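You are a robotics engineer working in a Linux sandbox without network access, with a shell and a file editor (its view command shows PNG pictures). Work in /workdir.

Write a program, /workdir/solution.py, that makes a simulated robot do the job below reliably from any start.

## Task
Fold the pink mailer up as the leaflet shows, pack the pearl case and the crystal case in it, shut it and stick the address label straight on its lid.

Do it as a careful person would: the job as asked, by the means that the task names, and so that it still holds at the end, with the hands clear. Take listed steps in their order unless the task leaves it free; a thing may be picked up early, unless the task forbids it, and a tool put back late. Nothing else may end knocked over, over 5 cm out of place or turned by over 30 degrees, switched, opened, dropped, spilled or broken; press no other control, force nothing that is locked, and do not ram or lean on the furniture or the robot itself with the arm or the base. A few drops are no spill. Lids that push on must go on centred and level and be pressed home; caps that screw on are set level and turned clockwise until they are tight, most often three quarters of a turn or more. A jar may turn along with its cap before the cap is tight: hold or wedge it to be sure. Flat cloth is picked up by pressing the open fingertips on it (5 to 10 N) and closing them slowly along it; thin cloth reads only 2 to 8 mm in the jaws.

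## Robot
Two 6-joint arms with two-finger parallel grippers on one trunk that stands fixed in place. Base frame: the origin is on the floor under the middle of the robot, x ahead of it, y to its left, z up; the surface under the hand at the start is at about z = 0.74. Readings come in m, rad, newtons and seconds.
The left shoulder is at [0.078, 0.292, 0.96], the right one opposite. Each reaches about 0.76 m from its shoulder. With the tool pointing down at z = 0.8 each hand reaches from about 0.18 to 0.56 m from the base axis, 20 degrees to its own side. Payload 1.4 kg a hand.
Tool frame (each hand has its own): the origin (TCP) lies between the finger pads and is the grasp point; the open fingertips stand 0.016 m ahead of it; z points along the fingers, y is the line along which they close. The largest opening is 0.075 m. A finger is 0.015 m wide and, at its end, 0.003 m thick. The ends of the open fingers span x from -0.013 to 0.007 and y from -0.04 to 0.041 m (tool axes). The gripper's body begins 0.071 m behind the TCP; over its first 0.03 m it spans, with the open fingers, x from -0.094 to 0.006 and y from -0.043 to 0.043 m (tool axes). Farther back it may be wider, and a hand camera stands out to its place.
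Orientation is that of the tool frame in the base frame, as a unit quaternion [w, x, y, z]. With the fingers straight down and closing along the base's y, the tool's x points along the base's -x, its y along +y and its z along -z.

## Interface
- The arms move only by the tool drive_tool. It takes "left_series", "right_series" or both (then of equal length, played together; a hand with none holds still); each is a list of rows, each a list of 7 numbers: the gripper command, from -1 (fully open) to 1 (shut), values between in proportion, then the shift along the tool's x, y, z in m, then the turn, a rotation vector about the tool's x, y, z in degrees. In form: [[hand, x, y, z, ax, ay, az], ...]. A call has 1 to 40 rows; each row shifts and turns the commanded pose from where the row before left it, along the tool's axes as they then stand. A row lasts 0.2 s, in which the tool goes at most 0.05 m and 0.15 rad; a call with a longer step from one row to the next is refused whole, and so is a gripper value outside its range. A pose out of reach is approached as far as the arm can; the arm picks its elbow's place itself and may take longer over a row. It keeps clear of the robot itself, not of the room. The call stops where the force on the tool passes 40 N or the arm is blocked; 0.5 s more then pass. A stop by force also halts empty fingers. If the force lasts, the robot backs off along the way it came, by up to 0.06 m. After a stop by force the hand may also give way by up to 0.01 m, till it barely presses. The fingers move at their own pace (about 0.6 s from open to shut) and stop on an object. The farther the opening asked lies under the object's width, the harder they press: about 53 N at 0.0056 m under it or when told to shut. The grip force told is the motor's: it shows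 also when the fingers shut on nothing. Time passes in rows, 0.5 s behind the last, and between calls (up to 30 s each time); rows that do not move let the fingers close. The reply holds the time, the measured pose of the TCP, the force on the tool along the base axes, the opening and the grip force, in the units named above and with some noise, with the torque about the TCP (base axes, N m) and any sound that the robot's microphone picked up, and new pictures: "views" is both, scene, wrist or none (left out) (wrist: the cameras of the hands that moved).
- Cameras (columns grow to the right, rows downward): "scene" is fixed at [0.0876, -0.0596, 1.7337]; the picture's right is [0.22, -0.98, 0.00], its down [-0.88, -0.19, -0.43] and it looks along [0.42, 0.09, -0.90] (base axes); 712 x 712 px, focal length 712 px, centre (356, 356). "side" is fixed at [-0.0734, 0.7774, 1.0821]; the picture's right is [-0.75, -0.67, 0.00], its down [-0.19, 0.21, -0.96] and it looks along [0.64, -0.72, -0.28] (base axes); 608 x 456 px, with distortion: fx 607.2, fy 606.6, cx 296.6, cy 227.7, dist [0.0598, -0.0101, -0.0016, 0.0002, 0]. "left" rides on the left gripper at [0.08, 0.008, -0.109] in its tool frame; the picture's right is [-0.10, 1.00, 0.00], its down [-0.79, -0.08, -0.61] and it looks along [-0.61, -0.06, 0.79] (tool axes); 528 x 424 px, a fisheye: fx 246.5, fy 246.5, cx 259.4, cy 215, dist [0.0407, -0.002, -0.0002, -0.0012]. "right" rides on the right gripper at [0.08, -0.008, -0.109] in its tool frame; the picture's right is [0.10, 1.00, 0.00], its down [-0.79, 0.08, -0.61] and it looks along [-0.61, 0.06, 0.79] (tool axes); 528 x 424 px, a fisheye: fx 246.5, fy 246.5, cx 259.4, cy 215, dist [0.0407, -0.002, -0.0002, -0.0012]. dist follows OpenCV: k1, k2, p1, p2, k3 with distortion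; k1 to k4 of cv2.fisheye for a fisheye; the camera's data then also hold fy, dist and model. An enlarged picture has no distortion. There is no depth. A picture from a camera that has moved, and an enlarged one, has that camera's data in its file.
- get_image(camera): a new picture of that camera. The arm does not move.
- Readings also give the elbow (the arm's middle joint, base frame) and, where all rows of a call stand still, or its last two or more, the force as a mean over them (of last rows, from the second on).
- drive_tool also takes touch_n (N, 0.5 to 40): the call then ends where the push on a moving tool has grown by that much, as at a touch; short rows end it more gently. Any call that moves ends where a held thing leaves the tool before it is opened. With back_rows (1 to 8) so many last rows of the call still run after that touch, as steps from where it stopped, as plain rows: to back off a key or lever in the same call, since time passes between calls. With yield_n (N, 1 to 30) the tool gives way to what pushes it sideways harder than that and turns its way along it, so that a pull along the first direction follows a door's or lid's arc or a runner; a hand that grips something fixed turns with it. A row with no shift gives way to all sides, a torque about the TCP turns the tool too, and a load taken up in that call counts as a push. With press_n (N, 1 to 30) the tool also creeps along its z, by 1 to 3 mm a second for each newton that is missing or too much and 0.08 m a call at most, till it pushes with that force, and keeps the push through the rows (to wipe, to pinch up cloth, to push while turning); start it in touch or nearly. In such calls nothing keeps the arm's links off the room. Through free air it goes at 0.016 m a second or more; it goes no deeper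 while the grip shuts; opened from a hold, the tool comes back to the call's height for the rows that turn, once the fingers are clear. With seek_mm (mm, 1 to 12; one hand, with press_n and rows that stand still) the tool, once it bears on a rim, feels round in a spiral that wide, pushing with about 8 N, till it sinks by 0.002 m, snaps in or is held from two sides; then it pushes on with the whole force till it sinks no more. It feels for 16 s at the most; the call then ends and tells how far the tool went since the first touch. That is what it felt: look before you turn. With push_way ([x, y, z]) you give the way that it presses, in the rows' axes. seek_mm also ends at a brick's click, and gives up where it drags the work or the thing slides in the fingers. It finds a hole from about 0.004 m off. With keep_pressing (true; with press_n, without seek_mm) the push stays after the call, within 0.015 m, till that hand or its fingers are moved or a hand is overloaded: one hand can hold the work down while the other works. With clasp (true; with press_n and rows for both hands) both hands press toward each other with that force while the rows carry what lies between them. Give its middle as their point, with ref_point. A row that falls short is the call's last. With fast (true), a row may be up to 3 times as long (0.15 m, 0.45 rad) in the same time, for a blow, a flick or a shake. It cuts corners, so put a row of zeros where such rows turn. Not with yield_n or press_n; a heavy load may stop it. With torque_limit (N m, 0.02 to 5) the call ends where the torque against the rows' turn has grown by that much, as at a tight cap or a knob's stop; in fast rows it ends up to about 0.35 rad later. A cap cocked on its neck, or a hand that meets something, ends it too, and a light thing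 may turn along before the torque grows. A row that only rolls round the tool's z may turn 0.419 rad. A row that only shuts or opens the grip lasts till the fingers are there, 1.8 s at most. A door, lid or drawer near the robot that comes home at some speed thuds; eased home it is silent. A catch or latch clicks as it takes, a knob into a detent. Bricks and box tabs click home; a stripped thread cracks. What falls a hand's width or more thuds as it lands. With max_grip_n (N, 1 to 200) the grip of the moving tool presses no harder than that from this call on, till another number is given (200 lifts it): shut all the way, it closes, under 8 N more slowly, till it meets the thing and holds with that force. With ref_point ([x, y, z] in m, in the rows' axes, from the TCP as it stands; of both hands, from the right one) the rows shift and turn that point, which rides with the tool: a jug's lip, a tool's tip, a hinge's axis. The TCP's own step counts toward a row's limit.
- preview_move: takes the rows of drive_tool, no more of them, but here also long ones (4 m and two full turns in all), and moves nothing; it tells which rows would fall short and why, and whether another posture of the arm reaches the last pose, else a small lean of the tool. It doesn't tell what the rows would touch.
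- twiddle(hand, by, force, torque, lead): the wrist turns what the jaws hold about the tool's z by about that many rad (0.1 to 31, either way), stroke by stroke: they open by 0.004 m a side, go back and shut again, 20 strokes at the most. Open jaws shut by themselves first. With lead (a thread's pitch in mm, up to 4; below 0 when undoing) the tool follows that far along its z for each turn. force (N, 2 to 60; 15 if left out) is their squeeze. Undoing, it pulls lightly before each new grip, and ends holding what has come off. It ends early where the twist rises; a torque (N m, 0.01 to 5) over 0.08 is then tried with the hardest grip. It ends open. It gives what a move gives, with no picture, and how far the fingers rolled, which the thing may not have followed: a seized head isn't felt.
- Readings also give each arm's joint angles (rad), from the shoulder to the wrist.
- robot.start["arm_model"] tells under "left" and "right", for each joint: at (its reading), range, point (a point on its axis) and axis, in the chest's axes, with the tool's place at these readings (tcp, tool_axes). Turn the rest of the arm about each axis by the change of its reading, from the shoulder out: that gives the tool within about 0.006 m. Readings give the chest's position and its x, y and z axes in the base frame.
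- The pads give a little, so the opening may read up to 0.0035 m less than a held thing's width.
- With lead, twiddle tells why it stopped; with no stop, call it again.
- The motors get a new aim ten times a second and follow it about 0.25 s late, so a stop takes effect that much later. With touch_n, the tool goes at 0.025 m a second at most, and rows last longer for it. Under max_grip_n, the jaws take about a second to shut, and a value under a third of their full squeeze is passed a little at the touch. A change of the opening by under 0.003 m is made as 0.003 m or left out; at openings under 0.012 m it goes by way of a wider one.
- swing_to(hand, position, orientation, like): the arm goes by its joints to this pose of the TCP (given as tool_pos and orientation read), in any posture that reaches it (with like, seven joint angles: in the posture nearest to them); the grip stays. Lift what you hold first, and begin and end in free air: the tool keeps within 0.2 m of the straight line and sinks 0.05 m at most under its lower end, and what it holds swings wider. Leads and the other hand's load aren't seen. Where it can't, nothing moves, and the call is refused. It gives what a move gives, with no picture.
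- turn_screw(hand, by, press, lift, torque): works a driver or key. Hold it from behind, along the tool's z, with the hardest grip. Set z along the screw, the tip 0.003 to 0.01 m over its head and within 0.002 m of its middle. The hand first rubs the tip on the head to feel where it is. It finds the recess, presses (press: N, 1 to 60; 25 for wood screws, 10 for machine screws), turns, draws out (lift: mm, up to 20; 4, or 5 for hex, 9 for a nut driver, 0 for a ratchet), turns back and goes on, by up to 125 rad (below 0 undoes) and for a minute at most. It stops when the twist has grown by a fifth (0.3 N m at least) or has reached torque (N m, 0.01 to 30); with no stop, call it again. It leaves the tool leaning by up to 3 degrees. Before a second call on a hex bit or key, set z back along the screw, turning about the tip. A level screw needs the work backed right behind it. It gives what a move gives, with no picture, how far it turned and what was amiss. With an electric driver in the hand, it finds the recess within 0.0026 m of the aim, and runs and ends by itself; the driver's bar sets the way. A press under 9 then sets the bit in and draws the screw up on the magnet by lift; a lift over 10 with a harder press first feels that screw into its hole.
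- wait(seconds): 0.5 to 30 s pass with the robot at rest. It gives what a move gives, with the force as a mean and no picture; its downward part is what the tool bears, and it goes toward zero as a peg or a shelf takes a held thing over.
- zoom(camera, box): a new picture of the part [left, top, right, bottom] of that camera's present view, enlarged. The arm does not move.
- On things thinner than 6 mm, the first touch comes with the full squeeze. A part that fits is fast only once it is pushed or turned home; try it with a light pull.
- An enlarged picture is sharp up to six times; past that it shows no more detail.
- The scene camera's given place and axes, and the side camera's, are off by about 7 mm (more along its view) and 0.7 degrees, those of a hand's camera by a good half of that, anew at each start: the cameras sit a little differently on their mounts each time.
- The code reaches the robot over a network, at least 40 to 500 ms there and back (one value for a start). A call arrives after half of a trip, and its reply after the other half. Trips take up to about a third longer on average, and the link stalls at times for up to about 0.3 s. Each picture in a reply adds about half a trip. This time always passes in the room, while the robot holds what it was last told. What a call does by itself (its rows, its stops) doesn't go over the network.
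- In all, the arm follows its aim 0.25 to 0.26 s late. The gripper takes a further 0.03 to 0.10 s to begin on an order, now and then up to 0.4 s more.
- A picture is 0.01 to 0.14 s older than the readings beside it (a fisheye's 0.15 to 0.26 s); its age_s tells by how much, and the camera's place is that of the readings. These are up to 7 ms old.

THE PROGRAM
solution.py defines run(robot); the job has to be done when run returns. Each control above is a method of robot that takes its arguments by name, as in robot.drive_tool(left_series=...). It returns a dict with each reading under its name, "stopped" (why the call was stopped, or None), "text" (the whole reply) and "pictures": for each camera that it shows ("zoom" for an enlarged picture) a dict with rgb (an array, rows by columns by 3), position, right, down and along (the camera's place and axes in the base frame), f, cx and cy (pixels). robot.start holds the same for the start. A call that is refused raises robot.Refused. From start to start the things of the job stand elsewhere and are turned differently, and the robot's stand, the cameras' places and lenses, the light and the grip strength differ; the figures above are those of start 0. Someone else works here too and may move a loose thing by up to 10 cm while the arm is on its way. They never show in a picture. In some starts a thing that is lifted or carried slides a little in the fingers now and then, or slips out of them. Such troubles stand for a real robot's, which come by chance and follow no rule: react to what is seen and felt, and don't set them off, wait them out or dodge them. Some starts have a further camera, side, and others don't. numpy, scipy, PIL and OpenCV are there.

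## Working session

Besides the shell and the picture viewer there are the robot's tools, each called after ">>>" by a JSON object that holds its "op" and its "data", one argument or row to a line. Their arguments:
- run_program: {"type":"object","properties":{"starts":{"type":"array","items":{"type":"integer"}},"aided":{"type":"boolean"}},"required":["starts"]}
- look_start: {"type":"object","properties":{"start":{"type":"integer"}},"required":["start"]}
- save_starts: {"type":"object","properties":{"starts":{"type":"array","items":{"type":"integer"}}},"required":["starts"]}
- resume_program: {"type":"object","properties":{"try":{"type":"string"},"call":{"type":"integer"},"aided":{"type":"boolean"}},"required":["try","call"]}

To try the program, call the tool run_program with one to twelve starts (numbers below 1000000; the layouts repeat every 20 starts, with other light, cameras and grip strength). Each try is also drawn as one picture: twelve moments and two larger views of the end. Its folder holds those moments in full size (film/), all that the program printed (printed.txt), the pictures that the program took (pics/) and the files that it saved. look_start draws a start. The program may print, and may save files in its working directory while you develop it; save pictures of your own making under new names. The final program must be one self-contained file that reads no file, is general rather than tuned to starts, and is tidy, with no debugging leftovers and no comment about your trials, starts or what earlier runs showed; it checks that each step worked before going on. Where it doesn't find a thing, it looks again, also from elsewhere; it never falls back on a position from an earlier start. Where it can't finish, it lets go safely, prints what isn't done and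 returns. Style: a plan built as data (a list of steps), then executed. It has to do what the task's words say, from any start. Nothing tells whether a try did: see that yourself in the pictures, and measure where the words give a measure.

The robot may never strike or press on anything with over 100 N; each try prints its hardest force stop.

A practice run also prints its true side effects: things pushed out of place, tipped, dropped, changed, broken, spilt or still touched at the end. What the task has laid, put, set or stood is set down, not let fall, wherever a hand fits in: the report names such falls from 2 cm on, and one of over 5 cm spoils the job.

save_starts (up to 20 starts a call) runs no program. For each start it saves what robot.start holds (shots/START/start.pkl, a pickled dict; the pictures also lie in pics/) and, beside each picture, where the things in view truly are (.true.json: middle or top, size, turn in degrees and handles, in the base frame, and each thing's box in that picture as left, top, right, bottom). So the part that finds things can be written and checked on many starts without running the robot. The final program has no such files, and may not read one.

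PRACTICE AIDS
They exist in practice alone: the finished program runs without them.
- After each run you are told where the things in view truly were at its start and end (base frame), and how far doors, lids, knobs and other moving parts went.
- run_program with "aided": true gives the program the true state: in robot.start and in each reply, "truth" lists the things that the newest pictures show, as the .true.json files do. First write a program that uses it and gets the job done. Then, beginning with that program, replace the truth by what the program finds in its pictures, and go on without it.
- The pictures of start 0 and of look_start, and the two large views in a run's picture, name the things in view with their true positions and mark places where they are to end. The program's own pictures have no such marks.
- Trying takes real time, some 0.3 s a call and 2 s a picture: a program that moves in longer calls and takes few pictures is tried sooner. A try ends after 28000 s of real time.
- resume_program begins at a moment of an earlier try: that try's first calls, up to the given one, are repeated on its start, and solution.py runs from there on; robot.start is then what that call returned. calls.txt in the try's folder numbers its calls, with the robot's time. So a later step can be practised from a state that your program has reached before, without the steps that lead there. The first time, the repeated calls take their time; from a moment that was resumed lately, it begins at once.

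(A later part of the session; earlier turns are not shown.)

```bash
cd /workdir/dev; cat m_moves.py
```

```text
# ---------------------------------------------------------------- moves, as data in a thing's own frame

Move = namedtuple('Move', 'verb hand aims options')
NONE = np.zeros(3)


def aim(point, axes, gap=0.0, finger=NONE, force=NONE, rows=1):
    """An aim given in mm. With `finger`, the point is for the fingertip on that side; `force` is what it pushes with."""
    offset = axes[:, 1] * np.sign(axes[:, 1] @ finger) * gap / 2000
    return Aim(np.asarray(point) / 1000 - offset, axes, gap / 1000, push(force, offset), rows)


def pointing(body, tilt=0.0, lean=0.0):
    """A stance in the mailer's frame; its directions are counted from the mailer's y, toward its left."""
    return stance(body + 90, tilt, lean + 90)


def approach(hand, goal, by='mailer'):
    """Through free air, round whatever is in the way; from there the hand's camera checks where this thing is."""
    return Move('approach', hand, [goal], {'by': by})


def go(hand, *aims, **options):
    """Straight from aim to aim."""
    return Move('go', hand, aims, options)


def leave(hand, *aims, **options):
    """Like go; then the hand is free and returns to its lookout."""
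    return Move('leave', hand, aims, options)


def spare(hand, *aims):
    """Aims that are not gone to, but for which there has to be room."""
    return Move('spare', hand, aims, {})


def held(hand, name, width):
    """The fingers should now have a thing of this width (mm) between them."""
    return Move('held', hand, (), {'name': name, 'width': width / 1000})


def sticky(hand):
    """From here on the label may stick to this hand's fingers."""
    return Move('sticky', hand, (), {})


def bearing(hand):
    """The hand should now bear on something where it was aimed."""
    return Move('bearing', hand, (), {})


def keep(hand):
    """This hand's hold on the card is to outlast the step and any trouble."""
    return Move('keep', hand, (), {})


def expect(fact, otherwise):
    return Move('expect', None, (), {'fact': fact, 'otherwise': otherwise})


def hold(seconds=7):
    """A crease takes its set while it is held."""
    return Move('hold', None, (), {'seconds': seconds})


def look(**bent):
    """Find the mailer anew; the keywords tell which creases should have changed, and to what."""
    return Move('look', None, (), {'bent': {name.replace('_', ' '): angle for name, angle in bent.items()}})


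def creased(bent):
    """Wherever the moves end from here on, the creases will spring back to about these angles."""
    return Move('creased', None, (), {'bent': bent})


def crease(name, along):
    """A point of a flat flap's crease, the way the flap runs from there, and its length."""
    _, start, way, outline = PANELS[name]
    out = np.array([*way, 0.0])
    point = np.array([*start, 1.6]) + np.abs(np.cross(out, UP)) * along
    return point, out, ((np.array(outline) - start) @ way).max()


def if_small(deviation, most):
    """A felt deviation, or none if it is too large to be one, as when the moves are only rehearsed."""
    return deviation * (abs(deviation) < most)


def rest_angle(held):
    """Where a crease springs back to after it was held at this angle."""
    return 0.65 * (held - 12)


# ---------------------------------------------------------------- folding the tray

def flip(job, hand, name, along, body, most):
    """Lift a flat flap: one fingertip bears on the card inside the crease, the other on the flap's edge, and the hand rolls."""
    hinge, out, length = crease(name, along)
    press, squeezed = 13, 0.03

    def axes(angle):
        return turn(np.cross(out, UP), angle) @ pointing(body)

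    def heel(height, force=0, rows=1):
        return aim(hinge + out * (length + 2.5) + (height - 1.6) * UP, axes(-2), length + 9.5, out, rows=rows)._replace(push=push(-force * UP))

    def toe(angle, force, opened=0, height=0, rows=1):
        span = inset * np.cos(np.radians(angle)) + np.sqrt(length ** 2 - (inset * np.sin(np.radians(angle))) ** 2) - angle / 30
        one = aim(spot + height * UP, axes(angle), span + opened, -out, -force * UP, rows)
        return one if opened else one._replace(gap=squeezed)

    inset, spot = 4, hinge - 7 * out
    yield spare(hand, toe(most + 2, 0, 1))
    yield approach(hand, heel(60))
    yield go(hand, heel(4), rest=2, settle=True)
    yield go(hand, heel(0, rows=2), heel(0, press), rest=1)
    yield go(hand, Aim(gap=squeezed), rest=6, max_grip_n=10)
    inset += if_small(1000 * job.rig.gap(hand) - length - inset, 18)
    spot = hinge + out * (if_small((1000 * job.fingertip(hand) - hinge) @ out - (length - inset) / 2, 9) - inset)
    yield go(hand, *[toe(a, press) for a in (-1.5, 0, *np.linspace(2, most, most // 3))], rest=1)
    yield hold(5)
    yield go(hand, toe(most / 2, 0.6 * press), swing=0.08)
    yield leave(hand, toe(most / 2, 0, 10, 3, 3), toe(most / 2, 0, 10, 60), max_grip_n=200)


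def sweep(job, hand, name, along, body, lean, gap, last, pin_at, pin_axes, force):
    """Get under a lifted flap and lay it over while the other hand pins the base: with the shut fingers, or with one finger's pad."""
    hinge, out, length = crease(name, along)
    axes, steep, thick = turn(np.cross(out, UP), -lean) @ pointing(body), (90 if gap else 101) - lean, 0.8 if gap else 2.5
    first, rest, helper = np.clip(job.angles[name], 6, 90), rest_angle(last), OTHER[hand]

    def way(angle):
        return out * np.cos(np.radians(angle)) + UP * np.sin(np.radians(angle))

    def at(angle, off=0, force=0, height=0, rows=1):
        edge, face = hinge - PIVOT * UP + length * way(angle), max(angle, steep)
        depth = np.interp(angle, [35, 70], [min(length * way(first)[2] - gap / 25, 12), 12])
        return aim(edge - depth * way(face) - (thick + off) * way(face + 90) + height * UP, axes, gap, out, force * way(face + 90), rows)

    def pin(height, force=0, rows=1):
        return aim((*pin_at, height), pin_axes, force=-force * UP, rows=rows)

    yield approach(hand, at(first, 6, 0, 50))
    yield approach(helper, pin(85))
    yield go(helper, pin(6), pin(1.6, rows=2), pin(1.6, 14), rest=1)
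    yield go(hand, at(first, 6), rest=1)
    yield go(hand, at(first, 0, force, rows=3), *[at(a, 0, force) for a in (*np.arange(first + 5, last, 5), last)], rest=2)
    yield hold()
    yield go(hand, *[at(a, 2) for a in np.linspace(last, rest - 5, 7)], at(rest - 5, 8), at(rest - 5, 10, 0, 55), rest=1)
    yield leave(helper, pin(1.6), pin(90))
    yield leave(hand)


def front_grip(hand, gap, height=0, force=0, rows=1):
    """An aim on the raised front wall, near this hand's end of it."""
    side = SIDE[hand]
    point = on_panel('front', (side * 42, -76.6 - height, PIVOT), {'front': 90})
    return aim(point, pointing(side * 90, 32, -side * 90), gap, force=-force * UP, rows=rows)


def take_front(hand):
    yield approach(hand, front_grip(hand, 32, 55))
    yield go(hand, front_grip(hand, 32), rest=1)
    yield go(hand, front_grip(hand, 0), rest=2, max_grip_n=30)
    yield go(hand, front_grip(hand, 0, force=4))


def steady_front(job):
    """Have the left hand hold the front wall, for the lid's weight tips the blank while the back wall is half up."""
    if job.kept != 'left':
        yield from take_front('left')
        yield keep('left')
        yield look()


def release_front(hand):
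    yield leave(hand, Aim(push=FREE), Aim(gap=0.024, rows=3), front_grip(hand, 24, 70))


def round_corner(hand, corner, inward, angle, off=0, force=0, rise=0, rows=1):
    """An aim that leads a flap round its upright crease at `corner` with one finger, the other one behind its wall."""
    side, c, s = SIDE[hand], np.cos(np.radians(angle)), np.sin(np.radians(angle))
    normal = -side * s * X + c * inward
    point = corner + side * (30 * c + 6) * X + (30 * s - 4 * np.clip(3 * c, 0, 1)) * inward + rise * UP - (1 + off) * normal
    gap = min(60, (point - corner) @ inward + 1.3 + np.interp(angle, [90, 135], [14, 0])) if angle > 60 else 45
    return aim(point, pointing(side * 90, 38, -side * 90), gap, inward, force * normal, rows)


def fold_front_ear(job, hand):
    def at(*how, **more):
        return round_corner(hand, np.array([SIDE[hand] * 89.4, -54, 23]), Y, *how, **more)

    yield from take_front(OTHER[hand])
    yield approach(hand, at(0, 18, rise=55))
    yield go(hand, at(0, 18), rest=1)
    yield go(hand, *[at(a, 0, np.interp(a, [0, 110, 135], [0.4, 1, 0])) for a in range(0, 136, 9)], rest=1)
    yield go(hand, at(150, rows=2), at(163, rows=2)._replace(gap=0.012), rest=2)
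    yield hold()
    yield go(hand, *[at(a, 1, rows=2) for a in (150, 130, 110, 95)], at(92, 6), at(92, 6, rise=50), rest=1)
    yield from release_front(OTHER[hand])
    yield leave(hand)


def ear_grip(wall, lean, gap, force=0, height=0, out=0, rows=1):
    """An aim on the right back ear, by which the right hand turns the back wall; `out` swings the ear outward."""
    point = on_panel('right back ear', (110.4, 78, PIVOT), {'back': wall, 'right back ear': 90 - out})
    return aim(point + height * UP, turn(UP, out) @ pointing(0, lean, 180), gap, force=-force * UP, rows=rows)


def turn_back(first, last):
    yield approach('right', ear_grip(first, -8, 26, height=50))
    yield go('right', ear_grip(first, -8, 26), rest=1, settle=True)
    yield go('right', ear_grip(first, -8, 0), rest=3, max_grip_n=200)
    yield go('right', *[ear_grip(a, a - first - 8, 0, 3) for a in np.linspace(first, last, 13)], rest=2)


def lift_back(job):
    """The first part of the back wall's way, which is more than the wrist can turn at once."""
    first = job.angles['back']
    yield from steady_front(job)
    yield from turn_back(first, 66)
    yield hold()
    yield go('right', *[ear_grip(a, a - first - 8, 0, 1) for a in np.linspace(66, 35, 5)], rest=1)
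    yield leave('right', ear_grip(35, 27 - first, 20, rows=3), ear_grip(35, 27 - first, 20, height=60))


def roll_side(job, hand, steadying=lambda firmly: ()):
    """Raise a side wall, roll its inner wall over the ears and press the tabs home; `steadying` gives the other hand's moves."""
    side, slid = SIDE[hand], 0

    def rolling(x, z, tilt, gap):
        return aim((side * x + slid, 12, z), turn(Y, side * tilt) @ pointing(0, 40, 180), gap, -side * X)

    def pressing(spin, lean, tilt, gap, x, y, z, force=0):
        return aim((side * x + slid, y, z), turn(Y, side * tilt) @ pointing(side * spin, lean, 180), gap, side * X + Y, -force * UP)

    def roll(*stations, rest=1, **options):
        return go(hand, *[rolling(*s) for s in stations], step=0.007, swing=0.07, rest=rest, **options)

    def press(*stations, rest=1):
        return go(hand, *[pressing(*s) for s in stations], step=0.005, swing=0.06, rest=rest)

    climb = [(0, 41, 0, 14, 92.8, 12, 42), (20, 41, 3, 20, 95, 15, 46), (40, 38, 8, 30, 96, 21, 51), (55, 33, 14, 40, 94.5, 27, 55),
             (70, 29, 22, 48, 93, 32, 57), (79, 28, 30, 50, 92.5, 35, 58.5, 0.5)]
    if job.angles[f'{hand} outer'] < 20:
        yield approach(hand, rolling(212, 70, 45, 0))
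        yield roll((210, 7, 45, 0))
        yield roll((196, 8, 45, 0), (192, 22, 45, 0), (185, 36, 45, 0), (167, 60, 45, 20), (154, 70, 45, 40), (141, 76, 45, 58),
                   (104, 82, 45, 72), (76, 77, 45, 70))
    else:       # a wall that has sprung back is stood up by the outer finger alone
        yield approach(hand, rolling(140, 125, 50, 72))
        yield roll((118, 78, 50, 72), (50, 78, 50, 72))
    yield creased({f'{hand} outer': 51, f'{hand} top': 36, f'{hand} inner': 72})
    yield roll((70, 69, 45, 56), (66, 62, 45, 44))
    yield roll((64, 46, 36, 38), (64, 38, 28, 34))
    yield roll((70, 30, 14, 24))
    for farther in (0, 2, -1.5):
        yield roll((78, 24, 4, 18), (81, 14, 0, 16))
        yield roll((86, 14, 0, 6), rest=4, max_grip_n=20)
        yield hold()
        slid += if_small(1000 * job.fingertip(hand)[0] - side * (88 - farther) - slid, 11)
        yield roll((82, 16, 0, 14))
        yield press(*climb[:3])
        yield press(*climb[3:])
        # the far fingertip bears on the wall's top, the near one swings the tabs out over their slots
        yield press((84, 28, 30, 50, 87.5, 37, 59.5, 1), (84, 28, 30, 50, 87.5, 37, 59.5, 4))
        yield press((80, 27, 14, 54, 88.5, 39, 59, 4), (78, 27, 3, 58, 89, 39, 59, 4), rest=2)
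        yield press((80, 27, -4, 58, 89, 39, 59, 4), (84, 27, -7, 58, 89, 39, 59, 4), rest=2)
        for force in (10, 15, 18):
            yield press((84, 27, -7, 58, 89, 39, 58, force), rest=2)
            if not latched(job, hand):
                yield from steadying(False)
            if latched(job, hand):
                yield press((84, 27, -7, 58, 89, 39, 59, 2), (77, 27, -4, 58, 88, 39, 58))
                return (yield leave(hand, pressing(74, 27, 0, 58, 85, 36, 100), step=0.005))
        yield press((84, 27, -7, 58, 89, 39, 59, 4), (80, 27, 14, 54, 88.5, 39, 59, 4))
        yield from steadying(True)
        yield press((79, 28, 30, 50, 99, 35, 58.5), *climb[-2::-1])
        yield bearing(hand)
    yield leave(hand, rolling(70, 50, 10, 44), rolling(70, 105, 10, 44), step=0.01)
    yield expect(latched(job, hand), f'the {hand} wall has not clicked home')


def latched(job, hand):
    """Whether a side wall's two tabs have been heard to click home."""
    return job.rig.clicks >= 2 + 2 * HANDS.index(hand)


def lock_left(job):
    """Stand the back wall up and keep it there till the left side wall has caught its ear."""
    def steadying(firmly):      # held firmly, the back wall leans in, which keeps the tabs from going home
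        yield go('right', ear_grip(91 if firmly else 85, lean, 0, 6 if firmly else 2, out=27), rest=2)

    if job.kept == 'right':
        lean = np.degrees(np.arccos(-job.busy['right'].axes[2, 2]))
    else:
        first = np.clip(job.angles['back'], 25, 83)
        lean = 83 - first
        yield from steady_front(job)
        yield from turn_back(first, 91)
        yield go('right', ear_grip(91, lean, 0, 6))
        yield keep('right')
        yield from release_front('left')
    yield go('right', ear_grip(91, lean, 0, 6, out=14), ear_grip(91, lean, 0, 6, out=27), rest=1)
    yield look(back=91, right_back_ear=63)
    if not latched(job, 'left'):
        yield from roll_side(job, 'left', steadying)
    yield go('right', *[ear_grip(91, lean, 0, 3, out=a) for a in (18, 9, 0, -8)], rest=1)
    last = ear_grip(91, lean, 16, out=-8, rows=3)
    yield leave('right', last, Aim(last.tip - 0.02 * last.axes[:, 2] + 0.065 * UP))


def lock_right(job):
    def pin(height, force=0, rows=1):
        return aim((-74.7, 0, 58.1 + height), turn(Y, -62) @ pointing(-90), 40, force=-force * UP, rows=rows)

    def ears(x, height):
        return aim((x, 0, height), pointing(90, 38, -90), 44)

    yield approach('left', pin(35))
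    yield go('left', pin(4), pin(-2, rows=2), pin(0, 10), rest=1)
    yield bearing('left')
    if job.angles['right outer'] < 20:      # an ear that stands out would stop the wall
        yield approach('right', ears(116, 70))
        yield go('right', ears(116, 22), ears(100, 22), ears(86, 22), rest=2)
        yield leave('right', ears(108, 22), ears(116, 70))
    yield from roll_side(job, 'right')
    yield leave('left', pin(0), pin(80))


# ---------------------------------------------------------------- folding the lid and shutting it

def fold_wing(job, hand, tight=23):
    side, helper = SIDE[hand], OTHER[hand]
    axes = pointing(-side * 90, 38, side * 90)

    def lid(gap, back, rows=1):
        return aim(np.array([-side * 45, 53.4, 128]) - back * axes[:, 2], axes, gap, rows=rows)

    def at(*how, **more):
        return round_corner(hand, np.array([side * 82.4, 53.4, 122]), -Y, *how, **more)

    yield approach(helper, lid(36, 105))
    yield go(helper, lid(36, 0), rest=1, settle=True)
    yield go(helper, lid(0, 0), rest=2, max_grip_n=30)
    yield approach(hand, at(0, 10, rise=50))
    yield go(hand, at(0, 10), rest=1)
    yield go(hand, *[at(a, 0, np.interp(a, [0, 110, 135], [0.3, 1.5, 0])) for a in range(0, 136, 9)], rest=1)
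    yield go(hand, aim((side * 40, 54.2, 122), at(0).axes, tight, Y, rows=4), rest=2)
    yield hold()
    yield leave(hand, *[at(a, 1, rows=2) for a in (135, 120, 105, 92, 82)], at(78, 6), at(78, 6, rise=45))
    yield leave(helper, lid(30, 0, 3), lid(30, 105))


def on_ridge(height, force=0, rows=1):
    """An aim for the left hand's upper fingertip on the locked left wall, where it pins the tray."""
    return aim((-88.5 - 0.7 * max(height - 5, 0), 0, 57 + height), turn(Y, -35) @ pointing(0), 12, X, -force * UP, rows)


def pin_ridge():
    yield approach('left', on_ridge(43))
    yield go('left', on_ridge(5), rest=1, settle=True)
    yield go('left', on_ridge(-3.5, rows=3), on_ridge(-2, 5, 2), on_ridge(0, 18), rest=1)
    yield bearing('left')


def unpin_ridge():
    yield leave('left', on_ridge(0), on_ridge(63))


def fold_tuck(job):
    """Pinch the tuck flap down to its crease and turn it while the lid leans back."""
    def at(lid, tuck, gap, along=9, aside=0, rows=1):
        point = on_panel('tuck', (25 + aside, 207.3 + along, PIVOT), {'back': 89.4, 'lid': lid, 'tuck': tuck})
        return aim(point, turn(X, lid + tuck) @ pointing(90, 20, -90), gap, rows=rows)

    lid, tuck = job.angles['lid'], job.angles['tuck']
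    yield from pin_ridge()
    yield approach('right', at(lid, tuck, 36, 20, 95))
    yield go('right', at(lid, tuck, 36, 20), at(lid, tuck, 36), rest=1, settle=True)
    yield go('right', at(lid, tuck, 0), rest=2, max_grip_n=40)
    yield go('right', *[at(*stage) for stage in np.linspace((lid, tuck, 0, 9), (-30, 106, 0, 5), 18)], rest=1)
    yield hold()
    yield leave('right', *[at(*stage) for stage in np.linspace((-30, 106, 0, 5), (-9, 58, 0, 5), 6)],
                at(-9, 58, 24, 5, rows=3), at(-9, 58, 24, 40, 20), at(-9, 58, 24, 45, 100))
    yield from unpin_ridge()


def shut(job):
    """Bring the lid down with the far fingertip while the near one curls the tuck flap in behind the front wall."""
    def on(panel, along, lid, tuck=0):
        return on_panel(panel, (25, PANELS[panel][1][1] + along, 0), {'back': 91, 'lid': lid, 'tuck': tuck})

    def spanning(lid, along, near, force=NONE, rows=1):
        far = on('lid', along, lid)
        span = far - near
        load = 110 * np.radians(0.5 * lid + 10) * (lid > 0) / along * turn(X, lid) @ -Y
        axes = turn(X, np.degrees(np.arctan2(span[2], span[1]))) @ pointing(90, 10, -90)
        return aim((far + near) / 2 + UP, axes, min(np.linalg.norm(span), 75), rows=rows)._replace(
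            push=push(load, span / 2000) + push(force, -span / 2000))

    def both(lid, tuck, along, out):
        return spanning(lid, along, on('tuck', out, lid, tuck), 87 * np.radians(max(tuck - 62, 0)) / out * turn(X, lid + tuck) @ -Y)

    def one(lid, along, lean=0, gap=75, rows=1):
        return spanning(lid, along, on('lid', along, lid) - gap * (turn(X, lean) @ Y), rows=rows)

    def slowly(*aims, step=0.004):
        return go('right', *aims, step=step, rest=2)

    begin, end = one(np.clip(job.angles['lid'], -15, 0) - 21, 88), one(90, 80)
    yield from pin_ridge()
    yield approach('right', begin._replace(tip=begin.tip + (0.11, 0, 0.035)))
    yield slowly(begin._replace(tip=begin.tip + 0.035 * UP), begin, step=0.03)
    yield slowly(*[one(a, np.interp(a, [-15, 45], [80, 72]), np.interp(a, [0, 45], [0, -18])) for a in range(-15, 46, 5)], step=0.01)
    yield slowly(one(45, 72, -18, 54, 3), both(45, 62, 70, 35), step=0.006)
    yield slowly(*[both(*stage) for stage in np.linspace((45, 62, 70, 35), (47, 120, 67, 33), 11)[1:]], step=0.006)
    yield slowly(both(60, 117, 67, 31))
    yield slowly(both(66, 115, 67, 30))
    yield slowly(both(75, 112, 67, 28))
    yield slowly(one(76, 68, 25, 36), one(76, 68, 8, 36))
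    yield slowly(one(77, 70, 5, 50), one(78, 76, 3, 72))
    yield slowly(one(85, 80), end)
    for force in (3, 6):
        yield slowly(end._replace(push=push(-force * UP, 0.0375 * Y)))
    yield leave('right', end._replace(push=FREE), Aim(end.tip + 0.07 * UP), step=0.01)
    yield from unpin_ridge()
```

```bash
cd /workdir/dev; cat a_core.py b_rig.py
```

```text
"""Fold the pink mailer, pack the two cases in it, shut it and label it."""
import re
from collections import namedtuple
from functools import cached_property
from itertools import chain, permutations, product

import cv2
import numpy as np
from scipy.ndimage import distance_transform_edt, map_coordinates
from scipy.optimize import least_squares
from scipy.spatial import ConvexHull, cKDTree
from scipy.spatial.transform import Rotation

HANDS = ('left', 'right')
OTHER = {'left': 'right', 'right': 'left'}
SIGN = {'left': 1, 'right': -1}             # each hand's side along the base's y
SIDE = {'left': -1, 'right': 1}             # and along the mailer's x
TABLE = 0.74
X, Y, UP = np.eye(3)
DOWN = np.diag([-1.0, 1.0, -1.0])
TIP = np.array([0.001, 0.0, 0.016])         # middle of the fingers' ends, tool frame
OPENING = 0.075
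GIVE = (0.025, 0.021, 0.059, 0.122)         # sag of shoulder, elbow and wrist joints, rad per m of the hand's overhang
SLUMP, PITCH = np.array([0.001, 0.0, -0.0022]), -0.014      # how far the shoulders lie and lean from where they are read
NEUTRAL = np.array([0.35, 0.3, 0.82])       # where the left arm's joint offsets leave its hand's place as read
SERVO = 1 / np.array([300, 300, 300, 16, 16, 10])                   # how far a joint's reading gives, rad per N m
FLEX = np.array([0.0017, 0.0017, 0.004, 0.0085, 0.0137, 0.0137])    # and how far it gives unread


class Trouble(Exception):
    """A step that could not be done."""


# ---------------------------------------------------------------- small geometry

def rot(vector):
    return cv2.Rodrigues(np.asarray(vector, float))[0]


def rotvec(matrix):
    return Rotation.from_matrix(matrix).as_rotvec()


def turn(axis, degrees):
    return rot(np.radians(degrees) * np.asarray(axis, float))


def unit(vector):
    vector = np.asarray(vector, float)
    return vector / (np.linalg.norm(vector, axis=-1, keepdims=True) + 1e-12)


def heading(degrees):
    return np.array([np.cos(np.radians(degrees)), np.sin(np.radians(degrees)), 0.0])


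def wrap(degrees, period=360.0):
    return (degrees + period / 2) % period - period / 2


def stance(body, tilt=0.0, lean=0.0):
    """Fingers down with the gripper's body toward `body`, then its back end tilted toward `lean`."""
    return turn(heading(lean + 90), tilt) @ turn(UP, body) @ DOWN


def placed(pose):
    """Origin and axes of things that lie on the table at (x, y, turn in degrees)."""
    pose = np.asarray(pose, float)
    c, s = np.cos(np.radians(pose[..., 2])), np.sin(np.radians(pose[..., 2]))
    axes = np.stack([c, -s, 0 * c, s, c, 0 * c, 0 * c, 0 * c, 0 * c + 1], -1).reshape(c.shape + (3, 3))
    return pose * [1, 1, 0] + TABLE * UP, axes


def in_room(pose, points):
    """Points of a thing's own frame in the base frame, for one pose of it or for many."""
    origin, axes = placed(pose)
    return origin[..., None, :] + np.asarray(points, float) @ np.swapaxes(axes, -1, -2)


def orthonormal(matrix):
    u, _, v = np.linalg.svd(matrix)
    return u @ v


# ---------------------------------------------------------------- arms

class Arm:
    """Closed-form kinematics of one arm, with the joint offsets found by calibration.

    A posture is (azimuth, upper arm's slope, forearm's slope, wrist's slope, side tilt, roll).
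    """

    def __init__(self, model, chest):
        used = [0, 1, 3, 4, 5, 6]
        points = np.array(model['point'])[used] + chest
        axes = unit(np.array(model['axis'])[used])
        tool = orthonormal(np.array(model['tool_axes']).T)
        tcp = np.array(model['tcp']) + chest
        self.foot = np.r_[points[0, :2], points[1, 2]]
        wrist = points[5] + axes[5] * ((points[4] - points[5]) @ axes[5])
        self.lengths = np.linalg.norm(np.diff([self.foot, *points[1:4], wrist], axis=0), axis=1)
        self.hand = tool.T @ (tcp + tool @ TIP - wrist)
        self.home = self.posture(tcp + tool @ TIP, tool)
        across = heading(np.degrees(self.home[0]) + 90)
        pitch = -np.sign(axes[1:4] @ across)
        slopes = np.diag([np.sign(axes[0, 2]), 0, 0, 0, 0, np.sign(axes[5] @ tool[:, 2])])
        slopes[1:4, 1:4] = np.tril(np.ones((3, 3))) * pitch
        tilted = turn(axes[4], 1.0) @ tool
        slopes[4, 4] = np.sign(self.posture(wrist + tilted @ self.hand, tilted)[4] - self.home[4])
        self.to_joints = np.linalg.inv(slopes)
        self.at = np.array(model['at'])[used]
        self.range = np.array(model['range'])[used]
        self.tune(np.zeros(6), np.zeros(2))
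        self.shift = np.zeros(3)            # what is left of the error at the place where the hand now works
        self.stated = self.mount = None     # the hand camera's place and axes in the tool frame: as given, as found

    def tune(self, offsets, lean):
        """Take the joints' readings to be off by so much, and the shoulder to lean so far about x and y."""
        neutral = self.posture(NEUTRAL * [1, np.sign(self.foot[1]), 1], DOWN)
        tips, axes = self.pose(neutral + np.outer([0, 1], offsets))
        read, true = tips - axes @ TIP
        self.offsets, self.lean, self.shoulder = offsets, rot([lean[0], lean[1] + PITCH, 0]), self.foot + SLUMP + read - true

    def chain(self, posture):
        """Shoulder, elbow, wrist joint, wrist centre, fingertip, and the tool's axes."""
        g = np.asarray(posture, float)
        c, s = np.cos(g)[..., None], np.sin(g)[..., None]
        out = np.concatenate([c[..., 0, :], s[..., 0, :], 0 * c[..., 0, :]], -1)
        across = np.cross(UP, out)
        points = [self.foot + self.lengths[0] * out]
        for i in (1, 2, 3):
            along = c[..., i, :] * out + s[..., i, :] * UP
            points.append(points[-1] + self.lengths[i] * along)
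        z = c[..., 4, :] * along + s[..., 4, :] * across
        x0 = s[..., 3, :] * out - c[..., 3, :] * UP
        x = c[..., 5, :] * x0 + s[..., 5, :] * np.cross(z, x0)
        axes = np.stack([x, np.cross(z, x), z], -1)
        return points + [points[-1] + axes @ self.hand], axes

    def pose(self, posture):
        points, axes = self.chain(posture)
        return points[-1], axes

    def posture(self, tip, axes):
        """The posture for a fingertip pose; NaN where the arm is too short."""
        wrist = tip - axes @ self.hand - self.foot
        out = unit(wrist * [1, 1, 0])
        z = axes[..., 2]
        slope = np.arctan2(z[..., 2], (z * out).sum(-1))
        tilt = np.arcsin(np.clip((z * np.cross(UP, out)).sum(-1), -1, 1))
        x0 = np.sin(slope)[..., None] * out - np.cos(slope)[..., None] * UP
        roll = np.arctan2((axes[..., 0] * np.cross(z, x0)).sum(-1), (axes[..., 0] * x0).sum(-1))
        r0, upper, fore, link = self.lengths
        r = (wrist * out).sum(-1) - r0 - link * np.cos(slope)
        h = wrist[..., 2] - link * np.sin(slope)
        d = np.hypot(r, h)
        with np.errstate(invalid='ignore'):
            first = np.arctan2(h, r) + np.arccos((upper ** 2 + d ** 2 - fore ** 2) / (2 * upper * d))
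            second = np.arctan2(h, r) - np.arccos((fore ** 2 + d ** 2 - upper ** 2) / (2 * fore * d))
        return np.stack([np.arctan2(out[..., 1], out[..., 0]), first, second, slope, tilt, roll], -1)

    def margin(self, posture):
        """How far (rad) the joints are from their ends and the elbow from straight; negative if out of reach."""
        joints = self.at + (posture - self.home) @ self.to_joints.T
        room = np.minimum(joints - self.range[:, 0], self.range[:, 1] - joints)
        bend = posture[..., 1] - posture[..., 2] - 0.25
        return np.nan_to_num(np.minimum(room.min(-1), bend), nan=-1.0)

    def error(self, posture):
        """How far the true posture is from the one read: the offsets, and the sag under the hand's weight."""
        points, axes = self.chain(posture)
        centre = points[-1] + axes @ [-0.01, 0, -0.11]
        out = unit((points[0] - self.foot) * [1, 1, 0])
        pitch = np.cumsum([-give * ((centre - points[i]) * out).sum(-1) for i, give in enumerate(GIVE[:3])], 0)
        side = GIVE[3] * np.cross(centre - points[3], -UP) * np.cross(unit(points[3] - points[2]), np.cross(UP, out))
        return self.offsets + np.stack([0 * pitch[0], *pitch, side.sum(-1), 0 * pitch[0]], -1)

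    def pose_at(self, posture):
        """The true fingertip pose when this posture is read."""
        tip, axes = self.pose(posture + self.error(posture))
        return self.shoulder + self.shift + (tip - self.foot) @ self.lean.T, self.lean @ axes

    def read_at(self, tip, axes):
        """The posture that is read at this true fingertip pose."""
        posture = self.posture(self.foot + (tip - self.shift - self.shoulder) @ self.lean, self.lean.T @ axes)
        return posture - self.error(posture - self.error(posture))

    def give(self, posture, push, softness):
        """How far the posture gives when the fingertip pushes with this force and torque."""
        (tip, axes), (tips, turned) = self.pose(posture), self.pose(posture + 1e-5 * np.eye(6))
        slopes = np.c_[tips - tip, rotvec(turned @ axes.T)] / 1e-5
        to_posture = np.linalg.inv(self.to_joints)
        return to_posture @ (softness * (to_posture.T @ slopes @ push))

    def arc(self, begin, end, step=0.09):
        """Fingertip poses on the way between two poses when all joints turn evenly."""
        begin, end = self.read_at(*begin), self.read_at(*end)
        count = int(np.nan_to_num(np.abs(end - begin).max()) / step) + 1
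        return self.pose_at(begin + np.linspace(0, 1, count + 1)[1:, None] * (end - begin))


# ---------------------------------------------------------------- cameras

CELL = 0.005
GRID = np.stack(np.broadcast_arrays(np.arange(-0.1, 0.95, CELL)[:, None], np.arange(-0.75, 0.75, CELL), TABLE), -1)


class View:
    """A picture with its camera's pose and lens."""

    def __init__(self, picture):
        self.rgb = picture['rgb']
        self.size = np.array(self.rgb.shape[1::-1])
        self.position = np.array(picture['position'], float)
        self.axes = orthonormal(np.array([picture['right'], picture['down'], picture['along']], float).T)
        self.focal = np.array([picture['f'], picture.get('fy', picture['f'])], float)
        self.centre = np.array([picture['cx'], picture['cy']], float)
        self.model = picture.get('model')
        self.dist = picture.get('dist')
        self.doubt = 0.002 if self.model == 'fisheye' else 0.0005     # how far the camera may be from its place, m

    @cached_property
    def colours(self):
        return Colours(self.rgb)

    def scale(self, points):
        """Pixels per m at these points."""
        return self.focal[0] / np.linalg.norm(points.mean(0) - self.position)

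    def lens(self, local):
        """Pixels of points that are given in the camera's frame."""
        if self.model == 'fisheye':
            radius = np.hypot(local[..., 0], local[..., 1])
            angle = np.arctan2(radius, local[..., 2])
            bent = angle * (1 + sum(k * angle ** (2 * i + 2) for i, k in enumerate(self.dist)))
            flat = local[..., :2] * (bent / np.maximum(radius, 1e-9))[..., None]
        else:
            flat = local[..., :2] / np.maximum(local[..., 2:], 1e-3)
            if self.model:
                k1, k2, p1, p2, k3 = self.dist
                a, b = flat[..., 0], flat[..., 1]
                r2 = np.minimum(a * a + b * b, 1.5)
                gain = 1 + k1 * r2 + k2 * r2 ** 2 + k3 * r2 ** 3
                flat = np.stack([a * gain + 2 * p1 * a * b + p2 * (r2 + 2 * a * a),
                                 b * gain + p1 * (r2 + 2 * b * b) + 2 * p2 * a * b], -1)
        return flat * self.focal + self.centre

    def project(self, points):
        return self.lens((np.asarray(points) - self.position) @ self.axes)

    def sample(self, image, pixels):
        flat = np.clip(pixels - 0.5, -9, 9999).astype(np.float32)
        return cv2.remap(image, flat[..., 0], flat[..., 1], cv2.INTER_LINEAR, borderValue=0)

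    def inside(self, pixels, border=4):
        return ((pixels > border) & (pixels < self.size - border)).all(-1)

    def from_above(self, image, height=0.0):
        """An image of this view laid on the map's grid, this high over the table."""
        return self.sample(image, self.project(GRID + height * UP))


# ---------------------------------------------------------------- moving the arms

Aim = namedtuple('Aim', 'tip axes gap push rows', defaults=(None, None, None, None, 1))
FREE = np.zeros(6)


def push(force, lever=(0, 0, 0)):
    """Force and torque at the fingertips' middle for a force that acts this far from it."""
    return np.r_[force, np.cross(lever, force)]


def completed(aim, before):
    """The aim with all that it leaves open taken from the aim before it."""
    return Aim(*(old if new is None else new for old, new in zip(before, aim)))


class Rig:
    """Moves the fingertips through true poses, keeps track of the commands and takes the pictures."""

    def __init__(self, robot):
        self.robot = robot
        self.reading, self.clicks = {}, 0
        self.note(robot.start)
        chest = np.array([0.0, 0.0, robot.start['chest position'][2]])
        self.arms = {h: Arm(robot.start['arm_model'][h], chest) for h in HANDS}
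        self.lenses = {name: View(picture) for name, picture in robot.start['pictures'].items()}
        self.fixed = {}     # a fixed camera's true place, and the turn that its given axes are off by
        self.aim, self.command, self.trim, self.adrift = {}, {}, {}, set()
        self.barred = {h: [] for h in HANDS}    # aims that the arms could not get to
        for h, arm in self.arms.items():
            view, (tip, axes) = self.lenses[h], self.read(h)
            arm.stated = arm.mount = (axes.T @ (view.position - tip), axes.T @ view.axes)
            self.restart(h, self.gap(h))

    def note(self, reply):
        self.reading.update({k: v for k, v in reply.items() if k != 'pictures'})
        self.clicks += sum(line.count('click') for line in reply.get('text', '').splitlines() if line.startswith('heard'))
        return reply

    def call(self, control, **arguments):
        try:
            return self.note(getattr(self.robot, control)(**arguments))
        except self.robot.Refused as refusal:
            for hand in HANDS:
                self.restart(hand, self.aim[hand].gap)
            raise Trouble(f'{control} was refused: {refusal}') from None

    def restart(self, hand, gap):
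        """Take the hand's present pose as its aim, as the robot does after a stop."""
        self.command[hand], self.trim[hand] = self.read(hand), np.zeros(6)
        self.aim[hand] = Aim(*self.where(hand), gap, FREE)
        self.adrift.add(hand)

    def read(self, hand):
        w, x, y, z = self.reading[hand + '_orientation']
        axes = Rotation.from_quat([x, y, z, w]).as_matrix()
        return np.array(self.reading[hand + '_tool_pos']) + axes @ TIP, axes

    def posture(self, hand):
        return self.arms[hand].posture(*self.read(hand))

    def where(self, hand):
        return self.arms[hand].pose_at(self.posture(hand))

    def gap(self, hand):
        return self.reading[hand + '_finger_gap']

    def force(self, hand):
        return np.array(self.reading[hand + '_ft_force'])

    def sweep(self, frames, step, swing):
        """One aim a row for each hand that the frames name."""
        now = {h: self.aim[h] for h in HANDS if any(h in frame for frame in frames)}
        tracks = {h: [] for h in now}
        for frame in frames:
            goals = {h: completed(frame.get(h, Aim()), now[h]) for h in now}
            legs = {h: (goal.tip - now[h].tip, rotvec(goal.axes @ now[h].axes.T), goal.push - now[h].push)
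                    for h, goal in goals.items()}
            needs = [np.linalg.norm(part) / most - 1e-6 for leg in legs.values() for part, most in zip(leg, (step, swing, 6))]
            count = int(np.ceil(max(needs + [goal.rows for goal in goals.values()])))
            for h, (shift, spin, rise) in legs.items():
                tracks[h] += [Aim(now[h].tip + shift * t, rot(spin * t) @ now[h].axes, goals[h].gap, now[h].push + rise * t)
                              for t in np.arange(1, count + 1) / count]
            now = goals
        return tracks

    def play(self, ways, step=0.03, swing=0.11, rest=0, carrying=False, **options):
        """Lead each hand through its list of aims, all in step. Returns why they stopped early, if they did."""
        frames = [{h: way[i] for h, way in ways.items() if i < len(way)} for i in range(max(map(len, ways.values())))]
        tracks = self.sweep(frames + [{}] * rest, step, swing)
        for h, track in tracks.items():
            postures = self.arms[h].read_at(np.array([t.tip for t in track]), np.array([t.axes for t in track]))
            margins = self.arms[h].margin(postures)
            if margins.min() < min(0.004, self.arms[h].margin(self.posture(h)) - 0.01):
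                self.bar(h, track[margins.argmin()])
        while any(tracks.values()):
            before = dict(self.aim)
            series = {h + '_series': self.rows(h, track[:40]) for h, track in tracks.items()}
            reply = self.call('drive_tool', **series, **options)
            stop, short = reply['stopped'], dict(re.findall(r'(left|right) hand out of reach.*?rows? (\d+)', reply['text']))
            for h in HANDS if stop else short:
                self.restart(h, self.aim[h].gap)
            for h in short.keys() & tracks.keys():
                self.bar(h, tracks[h][int(short[h]) - 1])
            if not stop:
                tracks = {h: track[40:] for h, track in tracks.items()}
                continue
            row = re.search(r'stopped in row (\d+)', reply['text'])
            if carrying or not row or 'held thing left' not in reply['text']:
                return stop
            ahead = {h: [before[h]] + tracks.get(h, [before[h]] * max(map(len, tracks.values()))) for h in HANDS}
            tracks = self.sweep([dict(zip(HANDS, pair)) for pair in zip(*ahead.values())][int(row[1]) - 1:], 0.04, 0.12)
        return None

    def bar(self, hand, aim):
        self.barred[hand].append(aim)
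        raise Trouble(f'a pose lies out of the {hand} arm\'s reach')

    def settle(self, hand):
        """Make up for what the joints' friction leaves of the last move."""
        for _ in range(3):
            if np.linalg.norm(self.where(hand)[0] - self.aim[hand].tip) > 0.0006:
                lag = self.arms[hand].read_at(*self.aim[hand][:2]) - self.posture(hand)
                self.trim[hand] = np.clip(self.trim[hand] + lag, -0.04, 0.04)
                self.play({hand: [Aim()]}, rest=2)

    def correct(self, hand, error):
        """Take it that the hand is this far from where it was thought to be."""
        self.arms[hand].shift = self.arms[hand].shift + error
        self.aim[hand] = self.aim[hand]._replace(tip=self.aim[hand].tip + error)

    def travel(self, ways, **options):
        """Swing hands through free air along their lists of aims."""
        self.trim.update({h: np.zeros(6) for h in ways})
        stop = self.play(ways, step=0.04, swing=0.12, **options)
        if stop:
            raise Trouble(f'a hand was held up on its way: {stop}')
        for h in self.adrift & set(ways):
            self.anchor(h)

    def direct(self, hand, goal):
        """The aims that lead to a goal with all joints turning evenly."""
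        return [Aim(*pose, goal.gap, FREE) for pose in zip(*self.arms[hand].arc(self.aim[hand][:2], goal[:2]))]

    def anchor(self, hand):
        """Give the hand its present command anew as an absolute pose, since a stop leaves it unknown."""
        tip, axes = self.command[hand]
        x, y, z, w = Rotation.from_matrix(axes).as_quat().tolist()
        self.call('swing_to', hand=hand, position=(tip - axes @ TIP).tolist(), orientation=[w, x, y, z],
                  like=list(self.reading[hand + '_joint angles']))
        self.adrift.discard(hand)

    def rows(self, hand, track):
        arm, rows = self.arms[hand], []
        for aim in track:
            posture = arm.read_at(aim.tip, aim.axes)
            tip, axes = arm.pose(posture + self.trim[hand] + arm.give(posture, aim.push, SERVO + FLEX))
            old_tip, old_axes = self.command[hand]
            shift = old_axes.T @ (tip - axes @ TIP - old_tip + old_axes @ TIP)
            grip = np.clip(1 - 2 * aim.gap / OPENING, -1, 1)
            rows.append([float(v) for v in (grip, *shift, *np.degrees(rotvec(old_axes.T @ axes)))])
            self.command[hand], self.aim[hand] = (tip, axes), aim
        return rows

    def camera(self, name):
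        """A camera's true place, its true axes and the axes that the robot gives for it."""
        if name in HANDS:
            arm, (tip, axes) = self.arms[name], self.where(name)
            return tip + axes @ arm.mount[0], axes @ arm.mount[1], self.read(name)[1] @ arm.stated[1]
        lens = self.lenses[name]
        position, error = self.fixed.get(name, (lens.position, np.eye(3)))
        return position, error @ lens.axes, lens.axes

    def see(self, name, points=None, border=10):
        """A new view of a camera, put where the camera truly is; with points, enlarged round them. None if they are out of it."""
        if points is None:
            picture = self.call('get_image', camera=name)['pictures'][name]
        else:
            lens, (position, axes, _) = self.lenses[name], self.camera(name)
            pixels = lens.lens((np.reshape(points, (-1, 3)) - position) @ axes)
            low, high = np.maximum(pixels.min(0) - border, 0), np.minimum(pixels.max(0) + border, lens.size)
            if (high - low).min() < border:
                return None
            picture = self.call('zoom', camera=name, box=[int(v) for v in (*low, *high)])['pictures']['zoom']
        view, (position, axes, given) = View(picture), self.camera(name)
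        view.position, view.axes = position, axes @ given.T @ view.axes
        return view
```

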